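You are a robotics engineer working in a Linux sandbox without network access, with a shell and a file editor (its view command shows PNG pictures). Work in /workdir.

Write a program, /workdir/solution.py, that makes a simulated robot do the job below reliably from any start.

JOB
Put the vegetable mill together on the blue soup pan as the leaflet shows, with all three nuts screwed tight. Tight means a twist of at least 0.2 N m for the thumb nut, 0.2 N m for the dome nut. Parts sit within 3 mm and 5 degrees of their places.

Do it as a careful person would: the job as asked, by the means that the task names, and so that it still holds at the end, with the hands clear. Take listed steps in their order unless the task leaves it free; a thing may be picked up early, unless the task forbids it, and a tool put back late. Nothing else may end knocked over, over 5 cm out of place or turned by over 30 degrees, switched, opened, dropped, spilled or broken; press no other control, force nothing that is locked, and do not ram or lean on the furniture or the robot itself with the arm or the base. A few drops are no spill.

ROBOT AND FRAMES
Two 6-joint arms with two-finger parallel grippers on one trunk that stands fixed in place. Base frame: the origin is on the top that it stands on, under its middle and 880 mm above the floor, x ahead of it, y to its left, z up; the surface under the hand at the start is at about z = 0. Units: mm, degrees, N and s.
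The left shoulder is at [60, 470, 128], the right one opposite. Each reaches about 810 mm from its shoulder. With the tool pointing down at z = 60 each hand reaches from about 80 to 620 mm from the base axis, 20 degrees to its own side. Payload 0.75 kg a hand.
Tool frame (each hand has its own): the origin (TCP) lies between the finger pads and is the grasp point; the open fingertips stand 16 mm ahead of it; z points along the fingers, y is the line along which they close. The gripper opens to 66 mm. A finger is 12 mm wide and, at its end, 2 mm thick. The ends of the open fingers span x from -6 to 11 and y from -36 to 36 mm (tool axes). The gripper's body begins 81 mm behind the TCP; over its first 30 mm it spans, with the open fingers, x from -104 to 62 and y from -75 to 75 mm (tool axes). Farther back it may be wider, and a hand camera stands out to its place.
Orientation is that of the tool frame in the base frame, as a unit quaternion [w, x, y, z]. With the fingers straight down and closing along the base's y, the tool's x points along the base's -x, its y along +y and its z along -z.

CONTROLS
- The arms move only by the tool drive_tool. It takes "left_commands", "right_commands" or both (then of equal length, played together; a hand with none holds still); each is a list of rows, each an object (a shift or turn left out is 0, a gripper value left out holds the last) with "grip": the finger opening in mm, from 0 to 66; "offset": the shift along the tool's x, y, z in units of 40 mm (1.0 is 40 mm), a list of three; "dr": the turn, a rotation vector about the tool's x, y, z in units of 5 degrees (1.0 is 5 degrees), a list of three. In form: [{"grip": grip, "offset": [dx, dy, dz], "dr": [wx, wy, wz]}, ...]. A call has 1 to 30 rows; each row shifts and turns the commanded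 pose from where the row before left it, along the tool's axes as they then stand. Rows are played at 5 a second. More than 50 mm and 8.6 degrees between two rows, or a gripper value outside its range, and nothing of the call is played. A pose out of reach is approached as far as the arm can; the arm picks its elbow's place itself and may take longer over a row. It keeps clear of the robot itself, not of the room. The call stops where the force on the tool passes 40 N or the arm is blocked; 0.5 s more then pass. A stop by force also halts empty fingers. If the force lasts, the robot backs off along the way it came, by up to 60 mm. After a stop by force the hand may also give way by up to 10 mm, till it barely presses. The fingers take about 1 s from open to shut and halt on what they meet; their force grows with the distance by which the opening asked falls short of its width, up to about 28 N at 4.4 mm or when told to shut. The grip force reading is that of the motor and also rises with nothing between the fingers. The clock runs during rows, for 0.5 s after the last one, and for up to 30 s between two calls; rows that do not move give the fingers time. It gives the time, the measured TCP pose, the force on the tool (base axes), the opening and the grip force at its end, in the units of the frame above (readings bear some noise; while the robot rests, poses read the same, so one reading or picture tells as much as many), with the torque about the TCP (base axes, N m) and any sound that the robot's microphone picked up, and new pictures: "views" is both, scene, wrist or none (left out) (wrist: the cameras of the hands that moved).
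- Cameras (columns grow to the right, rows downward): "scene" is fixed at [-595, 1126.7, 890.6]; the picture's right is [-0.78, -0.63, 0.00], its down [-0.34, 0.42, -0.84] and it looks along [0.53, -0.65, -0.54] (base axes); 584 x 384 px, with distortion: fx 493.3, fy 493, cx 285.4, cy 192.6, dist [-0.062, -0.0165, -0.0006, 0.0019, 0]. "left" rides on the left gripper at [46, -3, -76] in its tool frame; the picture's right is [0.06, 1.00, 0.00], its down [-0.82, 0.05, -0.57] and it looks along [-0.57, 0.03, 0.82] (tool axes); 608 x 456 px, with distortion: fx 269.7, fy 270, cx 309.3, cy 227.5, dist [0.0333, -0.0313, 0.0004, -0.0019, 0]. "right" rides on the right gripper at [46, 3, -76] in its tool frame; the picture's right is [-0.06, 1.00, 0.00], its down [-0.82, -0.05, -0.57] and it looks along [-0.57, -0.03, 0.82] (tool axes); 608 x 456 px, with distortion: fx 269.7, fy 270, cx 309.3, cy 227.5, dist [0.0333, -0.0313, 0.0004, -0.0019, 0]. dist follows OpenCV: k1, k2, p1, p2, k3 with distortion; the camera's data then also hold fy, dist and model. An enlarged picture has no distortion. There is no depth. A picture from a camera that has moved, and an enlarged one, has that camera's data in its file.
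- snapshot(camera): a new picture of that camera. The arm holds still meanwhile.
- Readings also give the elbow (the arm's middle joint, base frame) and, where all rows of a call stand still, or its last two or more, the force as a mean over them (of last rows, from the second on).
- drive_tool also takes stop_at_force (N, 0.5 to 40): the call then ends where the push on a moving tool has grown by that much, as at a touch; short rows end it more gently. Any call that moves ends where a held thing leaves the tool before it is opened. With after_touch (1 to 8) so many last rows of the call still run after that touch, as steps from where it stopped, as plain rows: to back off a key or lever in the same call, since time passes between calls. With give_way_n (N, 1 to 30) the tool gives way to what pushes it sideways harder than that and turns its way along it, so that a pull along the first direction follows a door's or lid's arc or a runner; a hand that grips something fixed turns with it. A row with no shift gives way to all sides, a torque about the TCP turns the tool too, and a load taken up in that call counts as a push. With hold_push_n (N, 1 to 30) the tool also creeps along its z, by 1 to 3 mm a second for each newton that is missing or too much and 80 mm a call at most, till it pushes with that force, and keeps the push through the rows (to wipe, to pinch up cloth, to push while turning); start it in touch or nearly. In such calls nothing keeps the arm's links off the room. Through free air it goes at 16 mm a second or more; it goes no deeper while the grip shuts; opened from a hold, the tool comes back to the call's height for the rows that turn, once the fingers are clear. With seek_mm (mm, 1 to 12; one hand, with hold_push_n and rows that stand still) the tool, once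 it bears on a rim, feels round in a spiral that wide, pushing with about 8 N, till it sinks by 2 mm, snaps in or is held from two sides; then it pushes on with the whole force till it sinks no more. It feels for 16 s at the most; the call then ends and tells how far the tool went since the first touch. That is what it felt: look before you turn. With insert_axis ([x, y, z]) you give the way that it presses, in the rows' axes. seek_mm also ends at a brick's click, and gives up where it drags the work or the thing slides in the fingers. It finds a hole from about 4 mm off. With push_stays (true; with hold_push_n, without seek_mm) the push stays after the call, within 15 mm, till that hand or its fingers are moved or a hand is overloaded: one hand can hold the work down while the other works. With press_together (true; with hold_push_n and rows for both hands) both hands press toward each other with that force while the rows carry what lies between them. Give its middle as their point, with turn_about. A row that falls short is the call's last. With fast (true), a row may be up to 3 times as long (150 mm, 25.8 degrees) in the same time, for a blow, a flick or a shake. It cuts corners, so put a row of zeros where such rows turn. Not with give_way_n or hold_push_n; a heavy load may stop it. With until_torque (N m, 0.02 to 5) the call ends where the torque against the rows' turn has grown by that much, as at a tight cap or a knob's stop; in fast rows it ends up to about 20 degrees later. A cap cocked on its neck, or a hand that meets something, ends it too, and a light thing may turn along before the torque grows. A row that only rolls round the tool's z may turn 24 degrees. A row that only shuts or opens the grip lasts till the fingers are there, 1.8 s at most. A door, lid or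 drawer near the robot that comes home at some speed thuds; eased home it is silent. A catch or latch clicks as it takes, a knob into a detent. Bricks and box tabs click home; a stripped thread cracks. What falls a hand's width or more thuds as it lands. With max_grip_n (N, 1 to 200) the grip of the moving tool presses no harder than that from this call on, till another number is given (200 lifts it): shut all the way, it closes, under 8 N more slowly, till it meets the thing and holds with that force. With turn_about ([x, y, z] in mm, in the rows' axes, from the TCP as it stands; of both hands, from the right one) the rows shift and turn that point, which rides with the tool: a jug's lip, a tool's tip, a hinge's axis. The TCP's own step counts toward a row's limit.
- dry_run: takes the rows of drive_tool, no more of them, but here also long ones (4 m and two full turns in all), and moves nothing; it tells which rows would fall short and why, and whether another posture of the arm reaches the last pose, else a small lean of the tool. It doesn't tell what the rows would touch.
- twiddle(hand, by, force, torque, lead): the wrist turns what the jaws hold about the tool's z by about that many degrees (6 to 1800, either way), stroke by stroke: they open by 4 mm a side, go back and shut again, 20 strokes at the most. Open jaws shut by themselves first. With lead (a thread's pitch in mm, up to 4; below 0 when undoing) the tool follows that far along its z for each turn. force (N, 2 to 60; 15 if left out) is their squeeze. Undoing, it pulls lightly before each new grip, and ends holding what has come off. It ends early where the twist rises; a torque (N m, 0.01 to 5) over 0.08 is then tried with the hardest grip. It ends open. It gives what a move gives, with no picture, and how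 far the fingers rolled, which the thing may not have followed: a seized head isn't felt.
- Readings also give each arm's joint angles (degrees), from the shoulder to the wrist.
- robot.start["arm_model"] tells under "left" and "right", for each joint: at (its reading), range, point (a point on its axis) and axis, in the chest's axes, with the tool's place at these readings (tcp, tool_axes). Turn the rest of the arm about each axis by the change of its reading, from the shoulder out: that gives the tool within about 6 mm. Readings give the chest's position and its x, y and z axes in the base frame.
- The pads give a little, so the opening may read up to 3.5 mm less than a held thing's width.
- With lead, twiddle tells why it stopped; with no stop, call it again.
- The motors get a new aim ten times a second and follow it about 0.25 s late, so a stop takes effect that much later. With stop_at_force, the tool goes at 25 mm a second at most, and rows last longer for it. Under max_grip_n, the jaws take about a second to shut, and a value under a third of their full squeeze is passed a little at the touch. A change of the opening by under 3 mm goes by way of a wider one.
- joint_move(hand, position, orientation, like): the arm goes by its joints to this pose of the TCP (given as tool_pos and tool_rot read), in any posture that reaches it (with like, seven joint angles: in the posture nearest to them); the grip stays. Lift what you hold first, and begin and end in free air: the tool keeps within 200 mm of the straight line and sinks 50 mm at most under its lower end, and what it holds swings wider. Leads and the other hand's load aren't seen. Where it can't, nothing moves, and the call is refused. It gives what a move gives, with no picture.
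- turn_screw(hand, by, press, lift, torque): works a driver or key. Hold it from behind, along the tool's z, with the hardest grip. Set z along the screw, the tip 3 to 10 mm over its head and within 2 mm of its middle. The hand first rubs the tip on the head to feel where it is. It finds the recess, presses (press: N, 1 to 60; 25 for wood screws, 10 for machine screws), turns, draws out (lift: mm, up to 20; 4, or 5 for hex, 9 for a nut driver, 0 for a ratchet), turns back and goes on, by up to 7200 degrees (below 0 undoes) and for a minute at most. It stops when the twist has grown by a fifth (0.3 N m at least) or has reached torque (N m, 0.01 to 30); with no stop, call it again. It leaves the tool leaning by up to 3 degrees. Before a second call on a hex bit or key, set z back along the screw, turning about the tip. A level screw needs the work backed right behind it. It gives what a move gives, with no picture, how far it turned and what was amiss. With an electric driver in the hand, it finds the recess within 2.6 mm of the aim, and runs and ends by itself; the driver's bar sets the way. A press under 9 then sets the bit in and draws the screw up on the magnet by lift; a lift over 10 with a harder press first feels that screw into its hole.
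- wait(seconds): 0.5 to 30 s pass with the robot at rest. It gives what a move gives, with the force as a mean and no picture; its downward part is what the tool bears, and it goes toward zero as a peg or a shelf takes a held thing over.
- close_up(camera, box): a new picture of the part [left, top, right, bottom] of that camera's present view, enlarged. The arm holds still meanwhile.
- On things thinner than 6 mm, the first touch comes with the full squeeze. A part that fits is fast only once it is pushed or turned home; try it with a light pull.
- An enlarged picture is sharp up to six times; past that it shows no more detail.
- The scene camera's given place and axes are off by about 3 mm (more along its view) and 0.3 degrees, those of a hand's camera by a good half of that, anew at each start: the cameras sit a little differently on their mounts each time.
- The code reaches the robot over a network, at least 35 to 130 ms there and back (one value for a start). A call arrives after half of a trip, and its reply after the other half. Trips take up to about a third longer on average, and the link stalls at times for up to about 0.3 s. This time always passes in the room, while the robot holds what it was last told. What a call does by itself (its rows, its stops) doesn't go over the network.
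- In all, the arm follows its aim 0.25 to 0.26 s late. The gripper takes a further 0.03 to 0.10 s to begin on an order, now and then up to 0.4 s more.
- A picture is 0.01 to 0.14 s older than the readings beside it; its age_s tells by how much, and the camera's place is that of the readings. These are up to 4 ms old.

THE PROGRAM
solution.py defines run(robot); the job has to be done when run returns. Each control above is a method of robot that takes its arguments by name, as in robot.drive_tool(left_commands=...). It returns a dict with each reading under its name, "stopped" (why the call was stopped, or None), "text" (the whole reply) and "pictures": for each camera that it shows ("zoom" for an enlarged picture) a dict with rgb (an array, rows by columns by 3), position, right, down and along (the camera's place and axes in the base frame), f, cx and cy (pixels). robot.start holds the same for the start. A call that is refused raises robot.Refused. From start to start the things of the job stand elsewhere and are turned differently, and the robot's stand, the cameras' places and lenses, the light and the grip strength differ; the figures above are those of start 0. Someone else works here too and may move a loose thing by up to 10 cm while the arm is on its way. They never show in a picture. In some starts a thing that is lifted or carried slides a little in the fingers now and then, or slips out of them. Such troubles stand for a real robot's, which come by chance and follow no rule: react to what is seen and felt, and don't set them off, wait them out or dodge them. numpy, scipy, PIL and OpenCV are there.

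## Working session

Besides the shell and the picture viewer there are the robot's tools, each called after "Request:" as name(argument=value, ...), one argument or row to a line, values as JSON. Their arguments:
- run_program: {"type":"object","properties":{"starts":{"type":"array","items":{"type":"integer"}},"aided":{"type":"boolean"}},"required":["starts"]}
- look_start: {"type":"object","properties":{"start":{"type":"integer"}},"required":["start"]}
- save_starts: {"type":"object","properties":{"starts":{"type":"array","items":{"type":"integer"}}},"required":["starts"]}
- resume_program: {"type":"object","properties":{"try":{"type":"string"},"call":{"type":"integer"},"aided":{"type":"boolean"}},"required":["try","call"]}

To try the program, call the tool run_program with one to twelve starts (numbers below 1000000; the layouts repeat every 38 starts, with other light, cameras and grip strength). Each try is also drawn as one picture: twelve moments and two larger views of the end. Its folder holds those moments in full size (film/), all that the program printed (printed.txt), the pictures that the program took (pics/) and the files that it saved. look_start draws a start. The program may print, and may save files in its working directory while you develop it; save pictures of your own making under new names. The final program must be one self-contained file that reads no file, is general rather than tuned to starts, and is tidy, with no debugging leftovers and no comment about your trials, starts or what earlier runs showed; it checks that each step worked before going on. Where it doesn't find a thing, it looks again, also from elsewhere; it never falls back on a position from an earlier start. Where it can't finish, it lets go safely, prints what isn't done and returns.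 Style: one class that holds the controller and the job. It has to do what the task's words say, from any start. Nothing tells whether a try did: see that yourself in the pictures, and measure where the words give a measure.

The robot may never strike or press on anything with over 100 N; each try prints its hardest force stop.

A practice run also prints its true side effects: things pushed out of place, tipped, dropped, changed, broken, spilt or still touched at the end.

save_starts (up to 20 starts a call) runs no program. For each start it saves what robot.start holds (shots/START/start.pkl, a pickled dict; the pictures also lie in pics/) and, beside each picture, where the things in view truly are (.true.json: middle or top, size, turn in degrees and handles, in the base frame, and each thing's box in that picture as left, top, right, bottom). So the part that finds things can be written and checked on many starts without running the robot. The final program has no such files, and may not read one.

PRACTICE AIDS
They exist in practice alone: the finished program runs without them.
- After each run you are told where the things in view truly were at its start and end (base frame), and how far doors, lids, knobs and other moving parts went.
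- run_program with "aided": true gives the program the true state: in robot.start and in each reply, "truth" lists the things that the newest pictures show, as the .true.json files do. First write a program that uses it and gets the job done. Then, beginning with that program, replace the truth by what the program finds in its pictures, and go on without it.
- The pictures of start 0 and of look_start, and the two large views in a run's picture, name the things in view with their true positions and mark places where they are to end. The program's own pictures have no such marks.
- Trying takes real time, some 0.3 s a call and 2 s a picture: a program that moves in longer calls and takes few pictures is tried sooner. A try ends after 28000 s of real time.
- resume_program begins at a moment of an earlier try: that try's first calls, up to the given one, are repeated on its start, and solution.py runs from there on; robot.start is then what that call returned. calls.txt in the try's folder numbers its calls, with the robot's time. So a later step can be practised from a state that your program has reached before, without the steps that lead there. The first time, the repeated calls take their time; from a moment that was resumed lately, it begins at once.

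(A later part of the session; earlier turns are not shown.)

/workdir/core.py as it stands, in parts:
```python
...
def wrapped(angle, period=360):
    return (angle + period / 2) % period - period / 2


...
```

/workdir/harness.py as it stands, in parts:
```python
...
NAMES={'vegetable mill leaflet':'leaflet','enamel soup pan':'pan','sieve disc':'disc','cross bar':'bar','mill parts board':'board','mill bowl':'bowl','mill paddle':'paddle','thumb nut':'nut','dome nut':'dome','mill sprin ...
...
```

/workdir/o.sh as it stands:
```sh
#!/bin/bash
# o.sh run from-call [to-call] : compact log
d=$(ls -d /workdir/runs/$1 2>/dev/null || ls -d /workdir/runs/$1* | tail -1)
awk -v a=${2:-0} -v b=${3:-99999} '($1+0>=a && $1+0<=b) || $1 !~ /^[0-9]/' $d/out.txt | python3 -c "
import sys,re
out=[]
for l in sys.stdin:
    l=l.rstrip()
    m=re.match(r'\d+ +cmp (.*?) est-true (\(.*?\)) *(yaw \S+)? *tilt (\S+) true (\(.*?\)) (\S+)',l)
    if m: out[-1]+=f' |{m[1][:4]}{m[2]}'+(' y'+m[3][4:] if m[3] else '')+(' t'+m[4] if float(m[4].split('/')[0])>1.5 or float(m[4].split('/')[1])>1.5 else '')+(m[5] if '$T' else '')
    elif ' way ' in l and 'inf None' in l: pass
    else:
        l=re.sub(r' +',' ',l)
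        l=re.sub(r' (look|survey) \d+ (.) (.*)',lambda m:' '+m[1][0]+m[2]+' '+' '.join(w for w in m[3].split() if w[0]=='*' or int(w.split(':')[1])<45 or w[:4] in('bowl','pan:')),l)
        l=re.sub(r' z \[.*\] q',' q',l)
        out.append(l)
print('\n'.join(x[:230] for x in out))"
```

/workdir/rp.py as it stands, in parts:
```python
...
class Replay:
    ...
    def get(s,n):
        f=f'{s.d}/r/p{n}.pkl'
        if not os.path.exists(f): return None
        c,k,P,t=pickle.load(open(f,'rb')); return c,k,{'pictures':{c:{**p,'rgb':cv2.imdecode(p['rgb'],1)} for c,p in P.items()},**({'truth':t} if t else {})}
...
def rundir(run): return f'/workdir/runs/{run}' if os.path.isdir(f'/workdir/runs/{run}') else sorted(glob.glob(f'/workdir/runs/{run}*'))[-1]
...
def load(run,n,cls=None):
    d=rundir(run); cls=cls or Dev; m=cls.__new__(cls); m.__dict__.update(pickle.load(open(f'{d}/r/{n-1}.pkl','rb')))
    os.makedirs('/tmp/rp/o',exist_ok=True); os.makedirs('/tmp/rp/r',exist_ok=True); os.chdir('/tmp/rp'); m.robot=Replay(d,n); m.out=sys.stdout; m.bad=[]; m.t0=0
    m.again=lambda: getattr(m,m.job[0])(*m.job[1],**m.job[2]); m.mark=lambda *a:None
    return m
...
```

```bash
cd /workdir; cat src/d_control.py; cat xp.py; cat build.py
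```

```text
# ---------------------------------------------------------------- the robot

# An arm's unknown errors: joint zeros, the place and tilt of its base, sag under its weight, play that changes
# as it moves, and the place and tilt of its camera.
PLAY = rad([.08, .1, .1, .15, .15, .15])
ARM_ERRORS = np.r_[[.04] * 6, [6] * 3, [.004] * 3, [.008] * 4, PLAY, [1.7] * 3, [.003] * 3]
USUAL_SAG = rad([0, .15, .5, .2])
FITS, FITS_WELL = .45, .6


class Mill:
    """The controller and the job. Whatever goes wrong in a step raises RuntimeError, and the step is tried anew."""

    def __init__(self, robot):
        self.robot, self.rng = robot, np.random.default_rng(0)
        self.things, self.lost, self.hints, self.done, self.setbacks, self.pan_home = {}, {}, {}, [], 0, None
        self.nuts = {name: SimpleNamespace(idle=[.06], twists=[0, 0, 0]) for name in (*NUTS, 'dome')}
        sizes = {**{hand: len(ARM_ERRORS) for hand in SHOULDER}, **{name: 6 for name in SHAPES}}
        self.slots = dict(zip(sizes, np.split(np.arange(sum(sizes.values())), np.cumsum(list(sizes.values())))))
        self.state = np.zeros(sum(sizes.values()))
        self.covariance = np.zeros((len(self.state),) * 2)
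        self.arms = {}
        for hand in SHOULDER:
            tool, slots, picture = read_pose(robot.start, hand), self.slots[hand], robot.start['pictures'][hand]
            self.arms[hand] = SimpleNamespace(
                command=tool, joints=inverse(hand, tool), lag=np.zeros(6), in_step=True, parked=False, post=None,
                way_out=0, wide=66, views=0, view=view_of(picture, hand, 66), mount=inv(tool) @ camera_pose(picture))
            self.state[slots[12:16]], self.covariance[slots, slots] = USUAL_SAG, ARM_ERRORS ** 2
        self.take_readings(robot.start)

    # ------------------------------------------------------------ driving the soft joints

    def call(self, control, **arguments):
        try:
            reply = getattr(self.robot, control)(**arguments)
        except self.robot.Refused as refusal:
            raise RuntimeError(f'{control} was refused') from refusal
        if 'left_tool_pos' in reply:
            self.take_readings(reply)
        return reply

    def take_readings(self, reply):
        for hand, arm in self.arms.items():
            tool = read_pose(reply, hand)
            self.note_joints(hand, inverse(hand, tool))
            force, torque = np.array(reply[hand + '_contact_force']), np.array(reply[hand + '_torque'])
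            wrench = np.r_[force / 1000, torque - np.cross(tool[:3, 2] * HAND_LENGTH, force / 1000)]
            arm.felt_lag = np.clip(-jacobian(hand, arm.joints).T @ wrench / JOINT_STIFFNESS, -JOINT_STICTION, JOINT_STICTION)
            arm.opening, arm.twist = reply[hand + '_opening'], -torque @ tool[:3, 2]

    def drive(self, hand, rows, **options):
        """Play rows. Tells whether the stop that was asked for came; any other stop is a trouble."""
        arm = self.arms[hand]
        for first in range(0, len(rows), 30):
            reply = self.call('drive_tool', **{hand + '_commands': rows[first:first + 30]}, **options)
            if reply['stopped'] or 'out of reach' in reply['text']:
                arm.command, arm.lag, arm.in_step = forward(hand, arm.joints), arm.felt_lag, False
                if 'torque grew' in str(reply['stopped']):
                    return True
                raise RuntimeError(reply['stopped'] or f'the {hand} hand fell short')
        return False

    def command(self, hand, path, **options):
        """Lead the commanded pose through these postures, keeping book of how far each joint trails it."""
        arm, rows = self.arms[hand], []
        last, lag, before = inverse(hand, arm.command), arm.lag, arm.joints
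        sag = last - before - lag
        for joints in np.clip(path, JOINT_MIN, JOINT_MAX):
            whole = gap(arm.command, forward(hand, joints))
            count = int(np.ceil(max(1e-6, norm(whole[:3]) / 44, deg(norm(whole[3:])) / 7.5)))
            for posture in np.linspace(last, joints, count + 1)[1:]:
                change, arm.command = gap(arm.command, forward(hand, posture)), forward(hand, posture)
                rows.append({'offset': (change[:3] / 40).tolist(), 'dr': (deg(change[3:]) / 5).tolist()})
            lag, last = np.clip(lag + joints - last, -JOINT_STICTION, JOINT_STICTION), joints
        self.drive(hand, rows, **options)
        stuck = np.clip(last - sag - arm.joints, -JOINT_STICTION, JOINT_STICTION)
        arm.lag = np.where(np.abs(arm.joints - before) > rad(.3), lag, stuck)

    def follow(self, hand, path, **options):
        """Make the joints themselves pass these postures: the command runs ahead of them by sag and stiction."""
        arm, commands = self.arms[hand], []
        lag, aim = arm.lag, arm.joints
        sag = inverse(hand, arm.command) - aim - lag
        for joints in path:
            way = np.sign(joints - aim) * (np.abs(joints - aim) > rad(.04))
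            lag = np.where(way, way * np.maximum(lag * way, .85 * JOINT_STICTION), lag)
            aim = np.where(way, joints, aim)
            commands.append(aim + sag + lag)
        arm.parked = False
        self.command(hand, commands, **options)

    def glide(self, hand, tool, pace=12, **options):
        """Go straight to a true pose of the tool."""
        start = forward(hand, self.arms[hand].joints)
        change = gap(start, within_reach(hand, self.reading_for(hand, tool)))
        count = int(max(1, np.ceil(norm(change[:3]) / pace), np.ceil(deg(norm(change[3:])) / 4)))
        path = [inverse(hand, start @ step(change * share)) for share in np.linspace(0, 1, count + 1)[1:]]
        if np.abs(np.diff([self.arms[hand].joints, *path], axis=0)).max() > 1:
            raise RuntimeError(f'the {hand} wrist would flip')
        self.follow(hand, path, **options)

    def settle(self, hand, tool, within=.7):
        """The joints stick and slip, so each move ends a little off; try again, asking a little less each time."""
        for most in within * np.linspace(1, 2.2, 7):
            now = self.tool(hand)
            miss = now[:3, 3] - tool[:3, 3]
            if norm(miss[:2]) < most and abs(miss[2]) < min(2 * most, within + 1) and deg(norm(gap(now, tool)[3:])) < most:
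                break
            self.glide(hand, tool)

    def keep_post(self, hand):
        """Bring a waiting hand back if it has crept away, and take the pull off its joints."""
        arm = self.arms[hand]
        if arm.post is not None:
            if norm(gap(self.tool(hand), arm.post)[:3]) > 3:
                self.glide(hand, arm.post)
            self.command(hand, [inverse(hand, arm.command) - arm.lag])

    def nudge(self, hand, shift):
        """Shift the command alone: in touch, this presses or eases."""
        joints = inverse(hand, self.arms[hand].command)
        self.command(hand, [joints + np.linalg.solve(jacobian(hand, joints), np.r_[shift, 0, 0, 0])])

    def roll(self, hand, angle, pace=22, rest=0, **options):
        """Turn the last joint alone by that many degrees; clockwise, seen from the wrist, above 0."""
        arm, count = self.arms[hand], max(1, int(np.ceil(abs(angle) / pace)))
        arm.command = arm.command @ upright(yaw=angle)
        return self.drive(hand, [{'dr': [0, 0, float(angle / count / 5)]}] * count + [{}] * rest, **options)

    def wrist_angle(self, hand):
        return deg(inverse(hand, self.arms[hand].command)[5])

    def grip(self, hand, opening):
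        self.drive(hand, [{'grip': opening}, {}])

    def bring_in_step(self, hand):
        """After a stop the commanded pose is known only roughly; a move by the joints sets it anew."""
        arm = self.arms[hand]
        if not arm.in_step:
            turn = np.roll(Rotation.from_matrix(arm.command[:3, :3]).as_quat(), 1)
            self.call('joint_move', hand=hand, position=arm.command[:3, 3].tolist(), orientation=turn.tolist())
            arm.lag, arm.in_step = arm.felt_lag, True

    # ------------------------------------------------------------ where everything is

    def note_joints(self, hand, joints):
        """A moving arm forgets its play, and a resting one creeps on toward its command."""
        arm, slots = self.arms[hand], self.slots[hand][16:22]
        way = np.abs(joints - arm.joints).sum()
        kept = np.exp(-way / .6 - min(.08, 8 * way))
        self.state[slots] *= kept
        self.covariance[slots] *= kept
        self.covariance[:, slots] *= kept
        self.covariance[slots, slots] += (1 - kept ** 2) * PLAY ** 2
        arm.lag = np.clip(arm.lag + arm.joints - joints, -JOINT_STICTION, JOINT_STICTION)
        arm.joints, arm.levers = joints, jacobian(hand, joints)[2, 1:5]

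    def tool(self, hand, joints=None, state=None):
        """The true pose of the tool at a reading of the joints."""
        arm, errors = self.arms[hand], (self.state if state is None else state)[self.slots[hand]]
        levers = arm.levers if joints is None else jacobian(hand, joints)[2, 1:5]
        joints = (arm.joints if joints is None else joints) + errors[:6] + errors[16:22]
        joints[1:5] -= errors[12:16] * levers / [500, 300, 200, 200]
        return frame(SHOULDER[hand]) @ step(errors[6:12]) @ frame(-SHOULDER[hand]) @ forward(hand, joints)

    def reading_for(self, hand, tool):
        reading = tool
        for _ in range(5):
            reading = reading @ inv(self.tool(hand, inverse(hand, reading))) @ tool
        return reading

    def eye(self, hand, state=None):
        state = self.state if state is None else state
        return self.tool(hand, state=state) @ self.arms[hand].mount @ step(state[self.slots[hand][22:]])

    def pose(self, name, state=None):
        state = self.state if state is None else state
        if name is None:
            return np.eye(4)
        if name in SHOULDER:
            return self.tool(name, state=state)
        thing = self.things[name]
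        return self.pose(thing.on, state) @ thing.pose @ step(state[self.slots[name]])

    def pose_in(self, base, name):
        return inv(self.pose(base)) @ self.pose(name)

    def bearers(self, name):
        """The thing, what it rides on, and so on."""
        return [] if name is None else [name] if name in SHOULDER else [name] + self.bearers(self.things[name].on)

    def holder(self, name):
        return self.things[name].on if name in self.things and self.things[name].on in SHOULDER else None

    def put(self, name, on, pose, doubt):
        """Enter a thing anew, at this pose in the base frame, as riding on a part, on a hand or on nothing."""
        slots = self.slots[name]
        self.things[name] = SimpleNamespace(on=on, pose=inv(self.pose(on)) @ pose)
        self.state[slots] = self.covariance[slots] = self.covariance[:, slots] = 0
        self.loosen(name, doubt)

    def loosen(self, name, doubt):
        self.covariance[self.slots[name], self.slots[name]] += doubt ** 2

    def moved(self, name, change):
        """Note that a thing was moved by this change, given in the base frame."""
        thing = self.things[name]
        base = self.pose(thing.on)
        self.things[name] = SimpleNamespace(on=thing.on, pose=inv(base) @ change @ base @ thing.pose)

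    def turned(self, name, angle, doubt, lead=0):
        """Note that a part was turned clockwise by about that angle."""
        pose = self.pose(name)
        self.moved(name, pose @ upright(z=-lead * angle / 360, yaw=-angle) @ inv(pose))
        self.loosen(name, spread(.3, .5, .5, doubt))

    def forget(self, name):
        self.lost[name], self.hints[name] = self.pose(name), self.pose(name)[:3, 3]
        self.done = [each for each in self.done if each != name]
        del self.things[name]

    def beliefs(self):
        return self.state.copy(), self.covariance.copy(), dict(self.things)

    def believe(self, beliefs):
        self.state, self.covariance, self.things = map(copy.copy, beliefs)

    def sighting(self, hand, name):
        """The thing's pose in the camera's axes, and how that changes with the filter's state."""
        def seen(state):
            return inv(self.eye(hand, state)) @ self.pose(name, state)
        pose, slopes = seen(self.state), np.zeros((6, len(self.state)))
        for slot in np.unique(np.concatenate([self.slots[each] for each in self.bearers(name) + [hand]])):
            change = inv(pose) @ seen(self.state + 1e-5 * (np.arange(len(self.state)) == slot))
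            slopes[:, slot] = 1e5 * np.r_[change[:3, 3], change[2, 1], change[0, 2], change[1, 0]]
        return pose, slopes

    def learn(self, slopes, information, vector):
        shared = self.covariance @ slopes.T
        gain = shared @ inv(np.eye(6) + information @ slopes @ shared)
        self.state = self.state + gain @ vector
        covariance = self.covariance - gain @ information @ shared.T
        self.covariance = (covariance + covariance.T) / 2

hand='left'; name='dome'; arm=m.arms[hand]; log=m.nuts[name]; FORCE=OPT.get('f',12)
def tr():
    T={NAMES.get(x['name']):x for x in m.truth}
    return 'TR off %d z %d tilt %d dome %d padd %d bowl %s'%(wrapped(T['crank']['yaw']-T['paddle']['yaw'],90),T['dome']['foot_top_z'][0],T['crank']['tilt'],T['dome']['yaw'],T['paddle']['yaw'],F(truth_pose(T['bowl'])[:2,3],0))
def peek(tag): m.picture(hand); m.__dict__.pop('views',None); m.say(tr(),tag,'F',F(m.f_left),'z %.1f'%m.tool(hand)[2,3])
def push(force):
    dq=jacobian(hand,arm.joints)[2]/1000*-force/JOINT_STIFFNESS
    m.command(hand,[inverse(hand,arm.command)+dq])
m.look(hand,name,'bowl','crank'); m.say(tr())
for k in range(7):
    m.settle(hand,m.round_nut(hand,name),1); m.keep_post(OTHER[hand]); m.close_on(hand,name,25); start=deg(arm.joints[5]); peek('closed')
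    if max(log.twists[-6:])>.15: snug=True
    else:
        push(FORCE); peek('pushed'); snug=m.roll(hand,STROKE-m.wrist_angle(hand),11.5,until_torque=.12); peek('rolled')
        if not snug: push(-FORCE)
    tight=snug and m.tighten(hand,log)
    m.grip(hand,38); m.turned(name,deg(arm.joints[5])-start,10,lead=1); m.touched('bowl','crank')
    m.roll(hand,-STROKE-m.wrist_angle(hand)); m.look(hand,name,'bowl','crank'); m.say(tr(),'open')
    if tight: break
import sys
ORDER=('a_geometry','b_shapes','c_vision','c2_parts','d_control','e_looking','f_planning','g_job')
def source():
    out=''
    for f in ORDER:
        t=open(f'/workdir/src/{f}.py').read().rstrip('\n')
        out+=t+('\n\n' if f in('d_control','e_looking','f_planning') else '\n\n\n')
    return out.rstrip('\n')+'\n'
if __name__=='__main__':
    s=source(); open('/workdir/core.py','w').write(s)
    if len(sys.argv)>1 and sys.argv[1]=='final': open('/workdir/solution.py','w').write(s)
    else: open('/workdir/solution.py','w').write(s+'\n\nOPT=dict('+','.join(sys.argv[1:])+')\n'+open('/workdir/harness.py').read())
```

```bash
cd /workdir; cat harness.py; cat sm.sh tw.sh t_off.py; ls runs | tail -5; ./o.sh 043 | grep -E "TR" | cut -c1-200 | head -50
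```

```text
import os,pickle,sys,time,traceback
from PIL import Image
NAMES={'vegetable mill leaflet':'leaflet','enamel soup pan':'pan','sieve disc':'disc','cross bar':'bar','mill parts board':'board','mill bowl':'bowl','mill paddle':'paddle','thumb nut':'nut','dome nut':'dome','mill spring':'spring','mill crank':'crank'}
def truth_pose(x):
    R=rz(rad(x['yaw'])); p=np.array([*x['centre'][:2],x['foot_top_z'][0]]); n=NAMES[x['name']]
    p=p+R@{'bowl':[0,43.5,0],'crank':[-33.3,0,0],'leaflet':[0,-96,0]}.get(n,[0,0,0])
    return frame(p,R@rz(np.pi/2) if n=='board' else R)
def F(v,d=1): return '('+' '.join(f'{x:.{d}f}' for x in np.ravel(v))+')'
def G6(g): return F(np.r_[g[:3],deg(g[3:])])
class Stop(Exception): pass
class Dev(Mill):
    def __init__(s,robot):
        s.n=0; s.base=0; s.first=0; s.truth=[]; s.out=open('out.txt','w'); os.makedirs('o',exist_ok=True); os.makedirs('ck',exist_ok=True); os.makedirs('r',exist_ok=True); s.t0=time.process_time(); s.bad=[]; s.clock=0
        if OPT.get('ck'):
            s.__dict__.update(pickle.load(open('/workdir/'+OPT['ck'],'rb'))); s.robot=robot
            for a in s.arms.values(): a.view.rgb=a.view.smooth=None; a.__dict__.setdefault('post',None)
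            s.take_readings(robot.start)
        else: Mill.__init__(s,robot)
    def say(s,*a): print(s.n,*a,file=s.out,flush=True)
    def mark(s,folder='ck'):
        d={k:v for k,v in s.__dict__.items() if k not in('robot','out','t0','bad','views')}
        d['arms']={h:SimpleNamespace(**{**vars(a),'view':SimpleNamespace(**{**vars(a.view),'rgb':None,'smooth':None,'fields':{},'colours':None})}) for h,a in s.arms.items()}
        pickle.dump(d,open(f'{folder}/{s.n}.pkl','wb'))
    def steps(s): return Mill.steps(s)[s.first:OPT.get('last',99)]
    def attempt(s,action,*args):
        names=[x[1:] for x in Mill.steps(s)]
        if (action,*args) in names: s.first=names.index((action,*args))
        elif OPT.get('stay'): return
        def logged(*a):
            s.mark(); s.say('STEP',action.__name__,*a,'try',s.setbacks,'clock',round(s.clock),'cpu',round(time.process_time()-s.t0))
            try: action(*a)
            except RuntimeError as e:
                s.say('TROUBLE',e,'@',[f.name for f in traceback.extract_tb(e.__traceback__)][1:]); s.bad.append(str(e))
                if len(s.bad)>OPT.get('bad',99): raise Stop
                raise
        return Mill.attempt(s,logged,*args)
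    def call(s,control,**k):
        try: r=Mill.call(s,control,**k)
        except RuntimeError as e: s.say('REFUSED',control,e.__cause__); raise
        s.n+=1; s.clock=r.get('clock',s.clock)
        if r.get('pictures'): pickle.dump((control,k,{c:{**p,'rgb':cv2.imencode('.png',p['rgb'],[cv2.IMWRITE_PNG_COMPRESSION,1])[1]} for c,p in r['pictures'].items()},r.get('truth')),open(f'r/p{s.n}.pkl','wb'))
        if 'truth' in r and r.get('pictures'): s.truth=r['truth']
        extra=[l for l in r.get('text','').split('\n') if l and not l.startswith(('left_','right_','chest','clock')) and 'picture' not in l]
        if control in('drive_tool','joint_move') and (r.get('stopped') or any(w in l for l in extra for w in('sound','hear','reach','crack','thud'))): s.say('  TEXT',' | '.join(extra)[:260])
        for h in SHOULDER:
            if h+'_contact_force' in r: s.__dict__['f_'+h]=np.array(r[h+'_contact_force'])
        return r
    def picture(s,hand,at=None,times=3):
        v=Mill.picture(s,hand,at,times); v.n=s.n; s.views=getattr(s,'views',[])+[v]; return v
    def flush(s,tag,names=()):
        for v in s.__dict__.pop('views',[]):
            im=np.clip(v.rgb,0,255).astype('u1').copy()
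            for m in s.things:
                if m in s.covered() and m not in names: continue
                P=inv(s.eye(v.hand))@s.pose(m); X=s.outline(v,m)(P)
                for u in pixels(v,carry(P,X[:,:3])).round().astype(int): im[u[1],u[0]]=(0,255,0) if v.fits.get(m,0)>=FITS else (255,0,255)
            Image.fromarray(im).save(f'o/{v.n:04}.jpg',quality=92,subsampling=0)
            s.say(' ',tag,v.n,v.hand[0],' '.join(f"{'*'*(m in names)}{m.replace(' ','')[:4]}:{q*100:.0f}" for m,q in v.fits.items()))
        for m in names:
            if m in s.things: s.cmp(m)
    def true(s,m):
        T=[(norm(truth_pose(x)[:3,3]-s.pose(m)[:3,3]),truth_pose(x),x) for x in s.truth if NAMES.get(x['name'])==m.rstrip(' 12')]
        return min(T,key=lambda t:t[0])[1:] if T else (None,None)
    def cmp(s,m):
        O,x=s.true(m)
        if O is not None:
            E=s.pose(m); s.say('     cmp',m,'est-true',F(E[:3,3]-O[:3,3]),'yaw %.0f'%wrapped(yaw_of(E)-yaw_of(O),180)*(len(LOOKS[m].yaws)>1),'tilt %.1f/%s'%(deg(np.arccos(min(1,E[2,2]))),x['tilt']),'true',F(O[:3,3],0),x['yaw'])
    def look(s,hand,*names,closely=None):
        s.job=('look',(hand,*names),dict(closely=closely)); s.mark('r'); r=Mill.look(s,hand,*names,closely=closely); s.flush('look',names); return r
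    def survey(s,hand,*old):
        s.job=('survey',(hand,),{}); s.mark('r'); had=set(s.things); Mill.survey(s,hand); s.flush('survey',[m for m in s.things if m not in had])
    def command(s,hand,path,**k):
        a=s.arms[hand]; rec=[hand,s.n,inverse(hand,a.command),a.joints.copy(),a.lag.copy(),np.array(path),s.load(hand),s.clock]
        Mill.command(s,hand,path,**k); pickle.dump(rec+[a.joints.copy(),a.felt_lag.copy(),s.clock],open('cmd.pkl','ab'))
    def keep_post(s,hand):
        a=s.arms[hand]
        if a.post is not None: o=s.off(hand,a.post); Mill.keep_post(s,hand); s.say('  post',o,s.off(hand,a.post))
    def route(s,hand,goal):
        t=time.process_time(); p=Mill.route(s,hand,goal); s.say('  route',hand[0],F(goal[:3,3],0),'z',[int(forward(hand,q)[2,3]) for q in p],'q',F(deg(p[-1]),0),'%.1fs'%(time.process_time()-t)); return p
    def best_way(s,name,*a,**k):
        b=Mill.best_way(s,name,*a,**k); s.say('  way',name,'%.1f'%b[0],b[1],*([F(b[2][:3,3],0),'lean %.0f'%deg(np.arccos(min(1,-b[2][2,2]))),F(b[3][:3,3],0)] if b[1] else [])); return b
    def off(s,hand,T):
        A=s.tool(hand); return G6(np.r_[A[:3,3]-T[:3,3],Rotation.from_matrix(A[:3,:3]@T[:3,:3].T).as_rotvec()])
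    def settle(s,hand,tool,within=.7):
        n=s.n; Mill.settle(s,hand,tool,within); s.say('  settle',s.n-n,s.off(hand,tool))
    def close_on(s,hand,name,width):
        try: Mill.close_on(s,hand,name,width)
        finally: s.say('  closed',name,s.arms[hand].opening)
    def pick(s,hand,name,grasp):
        t=Mill.pick(s,hand,name,grasp); s.say('  INHAND',name,G6(gap(inv(grasp)@t,s.pose_in(hand,name)))); return t
    def sink(s,hand,goal):
        s.trace=[]; Mill.sink(s,hand,goal); s.say('  SINK',s.off(hand,goal),' '.join('%.1f/%.0f'%(z-goal[2,3],f) for z,f in s.trace[-9:])); s.trace=None
    def glide(s,hand,tool,*a,**k):
        Mill.glide(s,hand,tool,*a,**k)
        if getattr(s,'trace',None) is not None: s.trace.append((s.tool(hand)[2,3],s.__dict__['f_'+hand][2]))
    def seated(s,name):
        r=Mill.seated(s,name); g=s.off_seat(name)[1]
        if norm(g[:3])<60: s.say('  seated',name,r,G6(g))
        return r
    def roll(s,hand,angle,*a,**k):
        r=Mill.roll(s,hand,angle,*a,**k)
        if angle>-20: s.say('  roll %.0f'%angle,'stop'*r,'q %.0f'%deg(s.arms[hand].joints[5]),'twist %.2f'%s.arms[hand].twist)
        return r
    def slide(s,name,goal,*a):
        s.say('  SLIDE',name,G6(gap(goal,s.pose_in(s.things[name].on,name)))); Mill.slide(s,name,goal,*a); s.say('  SLID',name,G6(gap(goal,s.pose_in(s.things[name].on,name))))
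def run(robot):
    m=Dev(robot)
    try: exec(open('/workdir/'+OPT['xp']).read(),{**globals(),'m':m}) if OPT.get('xp') else m.work()
    except Stop: pass
    except Exception: m.say(traceback.format_exc()); print(traceback.format_exc()[-400:])
    m.say('END clock',round(m.clock),'cpu',round(time.process_time()-m.t0),*[f'\n   {n} {G6(m.off_seat(n)[1])}' for n in m.done if n in m.things])
#!/bin/bash
for r in /workdir/runs/$1*; do echo "== $(basename $r)"; awk '$2=="STEP"{printf "%s%s:%s%s ",(NR>1&&t?"\n":""),$1,substr($3,1,7),($4=="try"?"":"-"$4); t=0} $2=="TROUBLE"{sub(/ @ \[/," @"); gsub(/[\x27,\]]/,""); printf "\n   %s",substr($0,1,175); t=1} $2=="END"{print "\n"$0} /Traceback|Error/{print}' $r/out.txt; done
#!/bin/bash
for r in "$@"; do echo "== $r"; awk '/STEP fasten/{printf "\n%s %s%s: ",$1,$4,$5} /STEP/{on=($3=="fasten")} on&&$2=="roll"{ if($3>100) printf "[%s%s] ",($4=="stop"?"S":""),$NF; else printf "%s ",substr($NF,length($NF)-1)} END{print ""}' runs/$r/out.txt | sed 's/0\.//g'; done
from rp import *
import re
for run in sys.argv[1:]:
    d=rundir(run); out=[]
    for n in sorted(int(re.findall(r'p(\d+)',f)[-1]) for f in glob.glob(d+'/r/p*.pkl')):
        t=pickle.load(open(f'{d}/r/p{n}.pkl','rb'))[3] or []; T={NAMES.get(x['name']):x for x in t}
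        if all(k in T for k in('crank','paddle','dome')) and T['crank']['foot_top_z'][0]>140 and T['dome']['foot_top_z'][0]>140:
            s='%d/%d/t%d'%(wrapped(T['crank']['yaw']-T['paddle']['yaw'],90),T['dome']['foot_top_z'][0],T['crank']['tilt'])
            if not out or out[-1][1]!=s: out.append((n,s))
    print(run,' '.join(f'{n}:{s}' for n,s in out))
040_start2
041_start43
041_start50
042_start50
043_start50
769 TR off 0 z 172 tilt 7 dome 111 padd -130 bowl (337 157)
775 TR off 0 z 172 tilt 6 dome 112 padd -129 bowl (337 157) closed F (3.6 -2.2 -0.4) z 194.9
777 TR off -1 z 172 tilt 6 dome 112 padd -129 bowl (337 157) pushed F (6.4 -3.3 26.8) z 194.3
779 TR off 1 z 171 tilt 5 dome 149 padd -130 bowl (337 157) rolled F (-0.3 1.8 16.4) z 192.7
783 TR off 0 z 171 tilt 6 dome 150 padd -130 bowl (337 157) open
789 TR off 1 z 171 tilt 6 dome 151 padd -129 bowl (337 157) closed F (-4.6 5.9 -0.5) z 192.6
791 TR off 0 z 171 tilt 5 dome 143 padd -129 bowl (337 157) pushed F (-3.3 2.5 34.7) z 189.1
793 TR off -1 z 171 tilt 5 dome 8 padd -128 bowl (337 156) rolled F (-2.9 4.4 -0.2) z 183.8
811 TR off 1 z 170 tilt 5 dome -49 padd -134 bowl (338 156) open
818 TR off 2 z 170 tilt 5 dome -45 padd -131 bowl (337 156) closed F (-0.8 1.1 4.7) z 188.7
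836 TR off 2 z 170 tilt 4 dome -103 padd -131 bowl (337 155) open
841 TR off 2 z 170 tilt 4 dome -101 padd -129 bowl (337 156) closed F (1.0 -0.7 -0.2) z 191.1
843 TR off 2 z 170 tilt 3 dome -95 padd -129 bowl (337 156) pushed F (1.7 0.8 19.2) z 188.6
845 TR off 2 z 169 tilt 0 dome -54 padd -131 bowl (337 156) rolled F (-1.0 0.2 16.2) z 186.9
849 TR off 2 z 169 tilt 1 dome -54 padd -131 bowl (337 156) open
853 TR off 2 z 169 tilt 2 dome -54 padd -131 bowl (337 156) closed F (6.5 -5.4 0.1) z 189.0
855 TR off 3 z 169 tilt 0 dome -53 padd -130 bowl (337 155) pushed F (4.5 -1.8 24.8) z 188.3
857 TR off 2 z 169 tilt 0 dome -89 padd -129 bowl (337 156) rolled F (-0.4 1.5 -0.4) z 186.1
875 TR off 3 z 169 tilt 0 dome -146 padd -134 bowl (337 155) open
879 TR off 3 z 170 tilt 0 dome -142 padd -131 bowl (337 155) closed F (1.7 -1.7 0.0) z 191.5
888 TR off 3 z 169 tilt 2 dome -148 padd -135 bowl (337 155) open
```

```bash
cd /workdir; cat src/a_geometry.py src/c2_parts.py
```

```text
"""Put the vegetable mill together on the soup pan.

The hand cameras find the parts by colour and fit their outlines. One Kalman filter holds the poses of all
parts together with the errors of both arms, so every picture improves both. Each part is picked, looked at in
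the fingers, lowered by feel and checked on its seat; what one hand cannot bring all the way is handed over
by way of the counter. Lengths are in mm; poses are 4 x 4 matrices.
"""
import copy
from itertools import product, takewhile
from types import SimpleNamespace

import cv2
import numpy as np
from numpy import degrees as deg, radians as rad
from numpy.linalg import inv, norm
from scipy.spatial import ConvexHull, KDTree
from scipy.spatial.transform import Rotation


# ---------------------------------------------------------------- poses

def ry(angle):
    c, s = np.cos(angle), np.sin(angle)
    return np.array([[c, 0, s], [0, 1, 0], [-s, 0, c]])


def rz(angle):
    c, s = np.cos(angle), np.sin(angle)
    return np.array([[c, -s, 0], [s, c, 0], [0, 0, 1]])


def frame(position=(0, 0, 0), rotation=np.eye(3)):
    pose = np.eye(4)
    pose[:3, :3], pose[:3, 3] = rotation, position
    return pose


def upright(x=0, y=0, z=0, yaw=0):
    return frame((x, y, z), rz(rad(yaw)))


def step(change):
    """The pose of a shift and a rotation vector."""
    return frame(change[:3], cv2.Rodrigues(np.array(change[3:], float))[0])


def gap(a, b):
    """The step that leads from pose a to pose b, in a's axes."""
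    return np.r_[(b[:3, 3] - a[:3, 3]) @ a[:3, :3], Rotation.from_matrix(a[:3, :3].T @ b[:3, :3]).as_rotvec()]


def carry(pose, points):
    return np.asarray(points, float) @ pose[:3, :3].T + pose[:3, 3]


def lifted(pose, height):
    return upright(z=height) @ pose


def backed(tool, distance):
    return tool @ upright(z=-distance)


def yaw_of(pose):
    return deg(np.arctan2(pose[1, 0], pose[0, 0]))


def level(pose):
    """The pose as seen from above: on the counter and without its tilt."""
    return upright(*pose[:2, 3], 0, yaw_of(pose))


def wrapped(angle, period=360):
    return (angle + period / 2) % period - period / 2


def spread(across, height, tilt, yaw):
    """Standard deviations of a pose, from mm and degrees."""
    return np.r_[across, across, height, rad([tilt, tilt, yaw])]


# ---------------------------------------------------------------- arms

SHOULDER = {'left': np.array([60, 470, 128.]), 'right': np.array([60, -470, 128.])}
OTHER = {'left': 'right', 'right': 'left'}
UPPER_ARM, FOREARM, HAND_LENGTH, ELBOW_CRANK = 305.94, 300., 200., np.arctan2(60, 300)
JOINT_MIN, JOINT_MAX = rad([-170, -100, 20, -170, 5, -172]), rad([170, 68, 174, 170, 123, 172])
JOINT_STIFFNESS = np.array([75, 76, 145, 32, 38, 14.])
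JOINT_STICTION = rad([.15, 1., .52, .16, .28, .15])
LEVERS = np.array([550, 550, 400, 250, 250, 120])
DOWN = frame(rotation=np.diag([-1., 1, -1]))


def elbow_at(hand, joints):
    return SHOULDER[hand] + rz(joints[0]) @ ry(joints[1] + ELBOW_CRANK)[:, 2] * UPPER_ARM


def forward(hand, joints):
    forearm = rz(joints[0]) @ ry(joints[1] + joints[2])
    tool = forearm @ rz(joints[3]) @ ry(joints[4]) @ rz(joints[5])
    return frame(elbow_at(hand, joints) + forearm[:, 2] * FOREARM + tool[:, 2] * HAND_LENGTH, tool)


def jacobian(hand, joints):
    tool, elbow, base = forward(hand, joints), elbow_at(hand, joints), rz(joints[0])
    forearm = base @ ry(joints[1] + joints[2])
    axes = np.array([base[:, 2], base[:, 1], base[:, 1], forearm[:, 2], forearm @ rz(joints[3])[:, 1], tool[:3, 2]])
    pivots = np.array([SHOULDER[hand]] * 2 + [elbow] + [elbow + forearm[:, 2] * FOREARM] * 3)
    return np.c_[np.cross(axes, tool[:3, 3] - pivots), axes].T


def to_wrist(hand, tool):
    return tool[:3, 3] - tool[:3, 2] * HAND_LENGTH - SHOULDER[hand]


def inverse(hand, tool):
    wrist = to_wrist(hand, tool)
    swing, length = np.arctan2(wrist[1], wrist[0]), norm(wrist)
    bend = np.arccos(np.clip((length ** 2 - UPPER_ARM ** 2 - FOREARM ** 2) / (2 * UPPER_ARM * FOREARM), -1, 1))
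    lean = np.arccos(wrist[2] / length) - np.arctan2(FOREARM * np.sin(bend), UPPER_ARM + FOREARM * np.cos(bend))
    rest = (rz(swing) @ ry(lean + bend)).T @ tool[:3, :3]
    return np.array([swing, lean - ELBOW_CRANK, bend + ELBOW_CRANK, np.arctan2(rest[1, 2], rest[0, 2]),
                     np.arccos(np.clip(rest[2, 2], -1, 1)), np.arctan2(rest[2, 1], -rest[2, 0])])


def strain(hand, tool):
    """What a tool pose costs the arm: 0 at ease, more near its limits, infinite beyond them."""
    length = norm(to_wrist(hand, tool))
    if not 150 < length < 602.5:
        return np.inf
    joints = inverse(hand, tool)
    spare = deg(np.minimum(joints - JOINT_MIN, JOINT_MAX - joints))[[0, 1, 3, 4, 5]].min()
    return np.inf if spare < 7 else (max(0, length - 560) / 22) ** 2 + (max(0, 20 - spare) / 10) ** 2


def raised(hand, joints, height):
    """The posture with the tool lifted to that height, drawn in where the arm is too short for it."""
    tool = forward(hand, joints)
    wrist = to_wrist(hand, tool)
    high = wrist + [0, 0, max(0, height - tool[2, 3])]
    high[:2] *= min(1, np.sqrt(max(max(585, norm(wrist)) ** 2 - high[2] ** 2, 1e4)) / norm(high[:2]))
    return np.clip(inverse(hand, frame(high - wrist) @ tool), JOINT_MIN, JOINT_MAX)


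def through(postures, pace):
    """Postures along a chain of them, so close that no part of the hand moves much more than pace."""
    path = []
    for a, b in zip(postures, postures[1:]):
        count = int(np.ceil((np.abs(b - a) * LEVERS).max() / pace - .01))
        path += list(np.linspace(a, b, count + 1)[1:])
    return path or [postures[-1]]


def read_pose(reply, hand):
    return frame(reply[hand + '_tool_pos'], Rotation.from_quat(np.roll(reply[hand + '_tool_rot'], -1)).as_matrix())


# ---------------------------------------------------------------- the leaflet's steps, grasps and surroundings

def pinches(height, x=0, yaws=range(0, 360, 15), cost=0):
    """Grasps with the fingertips at this point of a part, from above or leaning, each with its cost."""
    return [(cost + abs(lean) / 20, frame((x, 0, height + abs(lean) / 9), rz(rad(yaw)) @ ry(rad(lean))) @ backed(DOWN, 9))
            for yaw in yaws for lean in (0, 15, -15, 30, -30)]


def on_wall(radius, z, slope, costs):
    """Grasps of a round wall of that slope; costs tells where around it."""
    return [(cost, upright(yaw=angle) @ frame((radius, 0, z), ry(rad(slope)) @ rz(side * np.pi / 2)) @ DOWN)
            for angle, cost in costs.items() for side in BOTH]


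def plumb(hand, point, roll):
    """The tool pointing down at a point, with its last joint at that angle."""
    return upright(*point, deg(np.arctan2(*(point - SHOULDER[hand])[1::-1])) - roll) @ DOWN


def part(on, height, grasps, width, opening, entry, period=15, rest=0, places=(0,), play=(3, 5, 5), firm=(1.5, 2)):
    """A step of the leaflet. The part's seats lie on another part, at that height and every period degrees round.
    It begins to engage at entry above them and slides down to rest; play (mm, tilt, yaw) is how far off it may sit,
    and firm (mm, tilt) how well the seat fixes its height and tilt."""
    return SimpleNamespace(on=on, seats=[upright(x, 0, height, yaw) for x in places for yaw in range(0, 360, period)],
                           grasps=grasps, width=width, opening=opening, entry=entry, rest=rest, firm=firm,
                           play=(*play[:2], max(play[2], 8 * (period == 15))))


BOWL_SIDES = {-65: 0, -115: 0, -45: 2, -135: 2, 90: 4, 70: 5, 110: 5, 45: 7, 135: 7}
PARTS = {
    'bowl': part('pan', 73, on_wall(86.4, 52.8, 30.4, BOWL_SIDES), 2.5, 30, 14, period=180, play=(4, 3, 4), firm=(.15, .1)),
    'disc': part('bowl', 3, pinches(12), 21, 40, 10, play=(3, 3, 0), firm=(.2, .2)),
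    'paddle': part('disc', 5, pinches(61), 10, 36, 14, firm=(.3, 2)),
    'spring': part('paddle', 25, pinches(28), 18, 40, 75, play=(4, 8, 0), firm=(.3, 3)),
    'bar': part('bowl', 74, pinches(3.5, yaws=(0, 180)) + pinches(7.5, yaws=(0, 180), cost=3), 25, 46, 34, period=180, firm=(.4, .3)),
    **{name: part('bowl', 82, pinches(12.5), 25, 44, 12, rest=7, places=(STUD, -STUD), play=(3, 12, 0)) for name in NUTS},
    'crank': part('paddle', 77.5, pinches(10, 17, (0, 180)) + pinches(33, KNOB, cost=8), 20.5, 42, 23, period=360, play=(3, 11, 15)),
    'dome': part('paddle', 88.5, pinches(12.5), 25, 44, 12, rest=7, play=(3, 12, 0)),
}
BESIDE_HUB = pinches(4, 50, (0, 180)) + pinches(4, -50, (0, 180))
# The tool reaching in from the side, with a finger on either side of the crank's knob; from the paddle's foot.
STRADDLES = [((skew / 15) ** 2 + (12 - dip) / 8,
              frame((KNOB, 0, 110), rz(rad(180 + skew)) @ ry(rad(dip - 90))) @ backed(DOWN, 3) @ upright(yaw=180))
             for skew in (0, 12, -12, 24, -24) for dip in (12, 4)]
STROKE, TIGHT = 160, .2

# Things to keep clear of: the robot's own mast and arm bases and, from the board's middle, the room that is left
# to the appliances behind it and at the counter's end.
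ROBOT = np.vstack([circle(48, z) for z in (10, 35, 60)] + [circle(30, z, 10) for z in (85, 110)]
                  + [circle(20, z, 8, x=-.33 * (z - 85)) for z in range(130, 560, 25)]
                  + [circle(100, z, 24) + (*shoulder[:2], 0) for shoulder in SHOULDER.values() for z in (10, 60)])
APPLIANCES = np.vstack([dots(185, range(-500, 800, 25), z) for z in (20, 50, 80, 110)]
                       + [dots((215, 255), range(-20, 190, 20), z) for z in (140, 170, 200, 225)]
                       + [dots(range(-20, 140, 25), 835, z) for z in range(60, 340, 30)])
ALL_WAYS = np.array([way / norm(way) for way in np.array(list(np.ndindex(3, 3, 3))) - 1. if way.any()])


def within_reach(hand, tool):
    wrist = to_wrist(hand, tool)
    return frame(wrist * (min(1, 603 / norm(wrist)) - 1)) @ tool


def clearance(hand, tool, blocks, cloud, keen=1):
    """The room between an arm and a cloud of points. Room at the fingers counts keen times."""
    near = carry(inv(tool), cloud[norm(cloud - tool[:3, 3], axis=1) < 330])
    rooms = [(near @ block[:, :3].T - block[:, 3]).max(1).min(initial=99) * (keen if i < 2 else 1)
             for i, block in enumerate(blocks)]
    elbow, high = elbow_at(hand, inverse(hand, tool)), cloud[cloud[:, 2] > 100]
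    for end, radius in ((backed(tool, HAND_LENGTH)[:3, 3], 36), (SHOULDER[hand], 45)):
        along = np.clip((high - elbow) @ (end - elbow) / norm(end - elbow) ** 2, 0, 1)
        rooms.append(norm(high - elbow - np.outer(along, end - elbow), axis=1).min() - radius)
    return min(rooms)


def way_round(start, finish, free, draw):
    """A chain of postures from start to finish, found by growing trees of free ways from both toward drawn ones."""
    def grow(tree, target):
        way = min(tree, key=lambda way: norm((way[-1] - target) * LEVERS))
        tree.append(way + list(takewhile(free, through([way[-1], target], 20)))[-1:])
        return tree[-1]

    trees = [[start]], [[finish]]
    for turn in range(400):
        one = grow(trees[turn % 2], draw())
        other = grow(trees[1 - turn % 2], one[-1])
        if np.allclose(one[-1], other[-1]):
            rest, chain = through((one + other[::-1])[::1 - 2 * (turn % 2)], 40), [start]
            while rest:
                far = next((i for i in range(len(rest) - 1, 0, -1) if all(map(free, through([chain[-1], rest[i]], 20)))), 0)
                chain, rest = chain + [rest[far]], rest[far + 1:]
            return chain
    return None


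def cheapest(options):
    return min(options, key=lambda option: option[0])
```

```bash
cd /workdir; python3 t_off.py 042_start50 040_start2 2>&1 | cut -c1-1500; ./tw.sh 042_start50 043_start50 040_start2; grep -n -E "roll|closed|TEXT" runs/043_start50/out.txt | head -30 | cut -c1-160
```

```text
042_start50 675:0/211/t6 678:0/188/t6 686:0/175/t5 690:0/175/t6 703:2/175/t5 717:0/175/t7 745:0/175/t6 753:0/174/t6 760:0/173/t7 769:0/172/t7 778:0/171/t5 785:3/170/t3 808:6/169/t1 817:6/169/t2 839:6/169/t1 889:7/169/t1 891:6/169/t1
040_start2 
== 042_start50

344 nut1: [04] [04] [03] [02] [06] [02] [S-16] 18 24 30 21 20 09 13 26 29 35 40 39 
445 nut2: [04] [05] [05] [06] [05] [05] [S-13] 15 18 20 22 30 26 33 35 39 42 
630 dometry: [-02] 03 [07] [04] [-01] [04] [04] [02] [S-02] 06 12 16 32 34 20 17 20 22 20 20 22 23 28 44 47 
== 043_start50

== 040_start2

8:774   closed dome 24.8
9:775 TR off 0 z 172 tilt 6 dome 112 padd -129 bowl (337 157) closed F (3.6 -2.2 -0.4) z 194.9
11:778   roll 323  q 160 twist 0.02
12:779 TR off 1 z 171 tilt 5 dome 149 padd -130 bowl (337 157) rolled F (-0.3 1.8 16.4) z 192.7
20:788   closed dome 24.4
21:789 TR off 1 z 171 tilt 6 dome 151 padd -129 bowl (337 157) closed F (-4.6 5.9 -0.5) z 192.6
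23:792   TEXT left joints allow a turn about the tool's z of: [200.0, -140.0] | stopped in row 13 (left hand): the torque grew by the amount asked; the commande
24:792   roll 323 stop q -32 twist -0.08
25:793 TR off -1 z 171 tilt 5 dome 8 padd -128 bowl (337 156) rolled F (-2.9 4.4 -0.2) z 183.8
26:794   roll 4  q -29 twist 0.07
27:795   roll 4  q -25 twist 0.20
28:796   roll 4  q -20 twist 0.14
29:797   roll 4  q -16 twist 0.10
30:798   roll 4  q -12 twist 0.16
31:799   roll 4  q -8 twist 0.10
32:800   roll 4  q -4 twist 0.09
33:801   roll 4  q -0 twist 0.08
34:802   roll 4  q 4 twist 0.06
35:803   roll 4  q 8 twist 0.12
36:804   roll 4  q 11 twist 0.12
37:805   roll 4  q 15 twist 0.16
38:806   roll 4  q 19 twist 0.26
39:807   roll 4  q 23 twist 0.29
40:808   roll 4  q 27 twist 0.37
48:817   closed dome 23.1
49:818 TR off 2 z 170 tilt 5 dome -45 padd -131 bowl (337 156) closed F (-0.8 1.1 4.7) z 188.7
50:819   roll 4  q -158 twist 0.02
51:820   roll 4  q -154 twist 0.01
52:821   roll 4  q -150 twist 0.04
53:822   roll 4  q -146 twist 0.04
```

```bash
cd /workdir; for r in 038* 039* 040* 041* 042* 043*; do :; done; for d in runs/03[5-9]* runs/04*; do echo "$d $(stat -c '%y' $d/out.txt | cut -c12-19) first $(ls -tr --full-time $d/r/* 2>/dev/null | head -1 | awk '{print $7}' | cut -c1-8) last $(ls -t --full-time $d/r/* 2>/dev/null| head -1 | awk '{print $7}' | cut -c1-8) $(grep END $d/out.txt)"; done; ls runs/042_start50; df -h /workdir | tail -1
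```

```text
runs/035_start0 02:34:03 first 02:33:50 last 02:34:01 963 END clock 1284 cpu 3 
runs/036_start0 02:37:58 first 02:36:28 last 02:37:58 1004 END clock 1310 cpu 3 
runs/037_start0 02:56:11 first 02:41:59 last 02:56:07 989 END clock 1331 cpu 28 
runs/038_start1 03:46:53 first 02:59:27 last 03:46:46 1208 END clock 1492 cpu 140 
runs/038_start12 03:24:23 first 02:59:27 last 03:24:19 767 END clock 1050 cpu 190 
runs/038_start2 03:37:29 first 02:59:27 last 03:37:21 918 END clock 1203 cpu 87 
runs/038_start5 03:32:30 first 02:59:27 last 03:31:38 760 END clock 999 cpu 69 
runs/039_start2 04:38:11 first 04:31:56 last 04:38:06 916 END clock 1166 cpu 5 
runs/040_start2 04:51:53 first 04:41:52 last 04:51:50 1042 END clock 1303 cpu 8 
runs/041_start43 05:11:11 first 05:04:51 last 05:11:06 188 END clock 272 cpu 41 
runs/041_start50 05:11:09 first 05:04:51 last 05:11:02 197 END clock 266 cpu 38 
runs/042_start50 05:47:48 first 05:16:53 last 05:47:43 913 END clock 1221 cpu 66 
runs/043_start50 06:19:37 first 06:13:05 last 06:19:37 888 END clock 1136 cpu 4 
calls.txt
ck
cmd.pkl
film
film.png
o
out.txt
pics
printed.txt
r
solution.py
/dev/vda        252G  4.9G   77G   6% /
```

```bash
cd /workdir; free -g | head -2; cat > t_dome.py <<'E'
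from rp import *
import re
for run in sys.argv[1:]:
    d=rundir(run); out=[]
    for n in sorted(int(re.findall(r'p(\d+)',f)[-1]) for f in glob.glob(d+'/r/p*.pkl')):
        t=pickle.load(open(f'{d}/r/p{n}.pkl','rb'))[3] or []; T={NAMES.get(x['name']):x for x in t}
        if all(k in T for k in('crank','paddle','dome')) and T['crank']['foot_top_z'][0]>140 and T['dome']['foot_top_z'][0]>140:
            s='o%d/z%d/t%d/%d/rel%d'%(wrapped(T['crank']['yaw']-T['paddle']['yaw'],90),T['dome']['foot_top_z'][0],T['crank']['tilt'],T['paddle']['tilt'],wrapped(T['dome']['yaw']-T['paddle']['yaw']))
            if not out or out[-1][1]!=s: out.append((n,s))
    print(run,' '.join(f'{n}:{s}' for n,s in out))
    print([T[k] for k in ('dome',) if k in T])
E
python3 t_dome.py 042_start50 043_start50 037_start0 038_start2; awk '$1>=770 && $1<=810' runs/042_start50/out.txt | grep -E "roll|settle|closed" | cut -c1-120
```

```text
               total        used        free      shared  buff/cache   available
Mem:               3           0           3           0           0           3
042_start50 675:o0/z211/t6/0/rel87 678:o0/z188/t6/0/rel88 686:o0/z175/t5/0/rel88 690:o0/z175/t6/0/rel88 703:o2/z175/t5/0/rel78 717:o0/z175/t7/1/rel73 745:o0/z175/t6/0/rel120 753:o0/z174/t6/0/rel161 760:o0/z173/t7/0/rel-160 769:o0/z172/t7/1/rel-119 778:o0/z171/t5/0/rel-78 785:o3/z170/t3/2/rel-36 808:o6/z169/t1/1/rel6 817:o6/z169/t2/2/rel5 827:o6/z169/t2/2/rel6 839:o6/z169/t1/1/rel6 855:o6/z169/t1/1/rel5 889:o7/z169/t1/1/rel6 891:o6/z169/t1/1/rel5 893:o6/z169/t1/1/rel6 897:o6/z169/t1/1/rel5
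[{'name': 'dome nut', 'centre': [339.0, 155.0, 180.0], 'size': [26.0, 26.0, 20.0], 'yaw': -86.0, 'tilt': 1, 'foot_top_z': [169.0, 190.0]}]
043_start50 769:o0/z172/t7/1/rel-119 775:o0/z172/t6/1/rel-119 777:o-1/z172/t6/1/rel-119 779:o1/z171/t5/1/rel-81 783:o0/z171/t6/1/rel-80 789:o1/z171/t6/1/rel-80 791:o0/z171/t5/1/rel-88 793:o-1/z171/t5/1/rel136 811:o1/z170/t5/2/rel85 818:o2/z170/t5/2/rel86 836:o2/z170/t4/2/rel28 843:o2/z170/t3/1/rel34 845:o2/z169/t0/0/rel77 849:o2/z169/t1/1/rel77 853:o2/z169/t2/2/rel77 855:o3/z169/t0/0/rel77 857:o2/z169/t0/0/rel40 875:o3/z169/t0/0/rel-12 879:o3/z170/t0/0/rel-11 888:o3/z169/t2/2/rel-13
[{'name': 'dome nut', 'centre': [337.0, 153.0, 180.0], 'size': [26.0, 26.0, 20.0], 'yaw': -148.0, 'tilt': 2, 'foot_top_z': [169.0, 190.0]}]
037_start0 724:o0/z209/t6/0/rel-133 726:o0/z190/t6/0/rel-133 736:o0/z174/t6/0/rel-129 740:o-1/z175/t6/0/rel-128 770:o-1/z175/t7/0/rel-77 778:o0/z174/t8/1/rel-36 786:o0/z173/t8/1/rel9 794:o-1/z172/t8/1/rel51 804:o0/z171/t6/1/rel93 814:o3/z170/t3/1/rel136 832:o6/z169/t1/1/rel179 863:o7/z169/t1/1/rel115 868:o6/z170/t1/1/rel114 870:o7/z170/t1/1/rel115 876:o6/z170/t1/1/rel115 878:o6/z169/t1/1/rel116 882:o6/z169/t1/1/rel117 884:o6/z169/t1/1/rel118 886:o7/z169/t1/1/rel119 897:o6/z169/t0/0/rel119 910:o6/z169/t1/1/rel119 925:o6/z169/t0/0/rel119
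[{'name': 'dome nut', 'centre': [360.0, 222.0, 179.0], 'size': [26.0, 26.0, 20.0], 'yaw': -153.0, 'tilt': 0, 'foot_top_z': [169.0, 190.0]}]
038_start2 666:o-1/z218/t7/2/rel134 669:o-1/z190/t7/2/rel134 677:o-1/z183/t7/2/rel134 680:o-1/z206/t7/2/rel134 682:o-1/z190/t7/2/rel134 690:o0/z175/t7/2/rel135 694:o0/z175/t8/2/rel135 723:o0/z174/t7/1/rel-177 730:o0/z174/t7/0/rel-136 738:o-1/z173/t7/0/rel-96 748:o0/z172/t7/0/rel-56 755:o0/z171/t5/1/rel-15 763:o3/z170/t3/1/rel27 789:o6/z169/t0/0/rel66 801:o6/z169/t2/2/rel50 811:o6/z169/t2/2/rel51 822:o6/z169/t2/2/rel50 838:o7/z169/t1/1/rel51 865:o6/z169/t1/1/rel51 869:o6/z169/t1/1/rel50 871:o6/z169/t1/1/rel51
[{'name': 'dome nut', 'centre': [329.0, 221.0, 180.0], 'size': [26.0, 26.0, 20.0], 'yaw': 137.0, 'tilt': 1, 'foot_top_z': [169.0, 190.0]}]
771   settle 2 (-0.1 -0.1 1.1 -0.1 0.1 0.3)
774   closed dome 24.8
775   roll 323  q 160 twist 0.04
779   settle 1 (-0.8 0.1 0.4 0.0 0.1 0.1)
781   closed dome 24.8
782   roll 323  q 160 twist 0.02
788   settle 3 (-0.2 0.2 1.4 0.2 0.0 -0.2)
791   closed dome 24.2
792   roll 322 stop q 114 twist -0.02
793   roll 4  q 117 twist 0.06
794   roll 4  q 121 twist 0.12
795   roll 4  q 125 twist 0.16
796   roll 4  q 129 twist 0.32
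797   roll 4  q 132 twist 0.34
798   roll 4  q 137 twist 0.20
799   roll 4  q 141 twist 0.17
800   roll 4  q 145 twist 0.20
801   roll 4  q 149 twist 0.22
802   roll 4  q 152 twist 0.20
803   roll 4  q 157 twist 0.20
804   roll 4  q 161 twist 0.22
805   roll 4  q 165 twist 0.23
810   settle 2 (0.6 -0.3 1.2 -0.2 -0.1 0.1)
```

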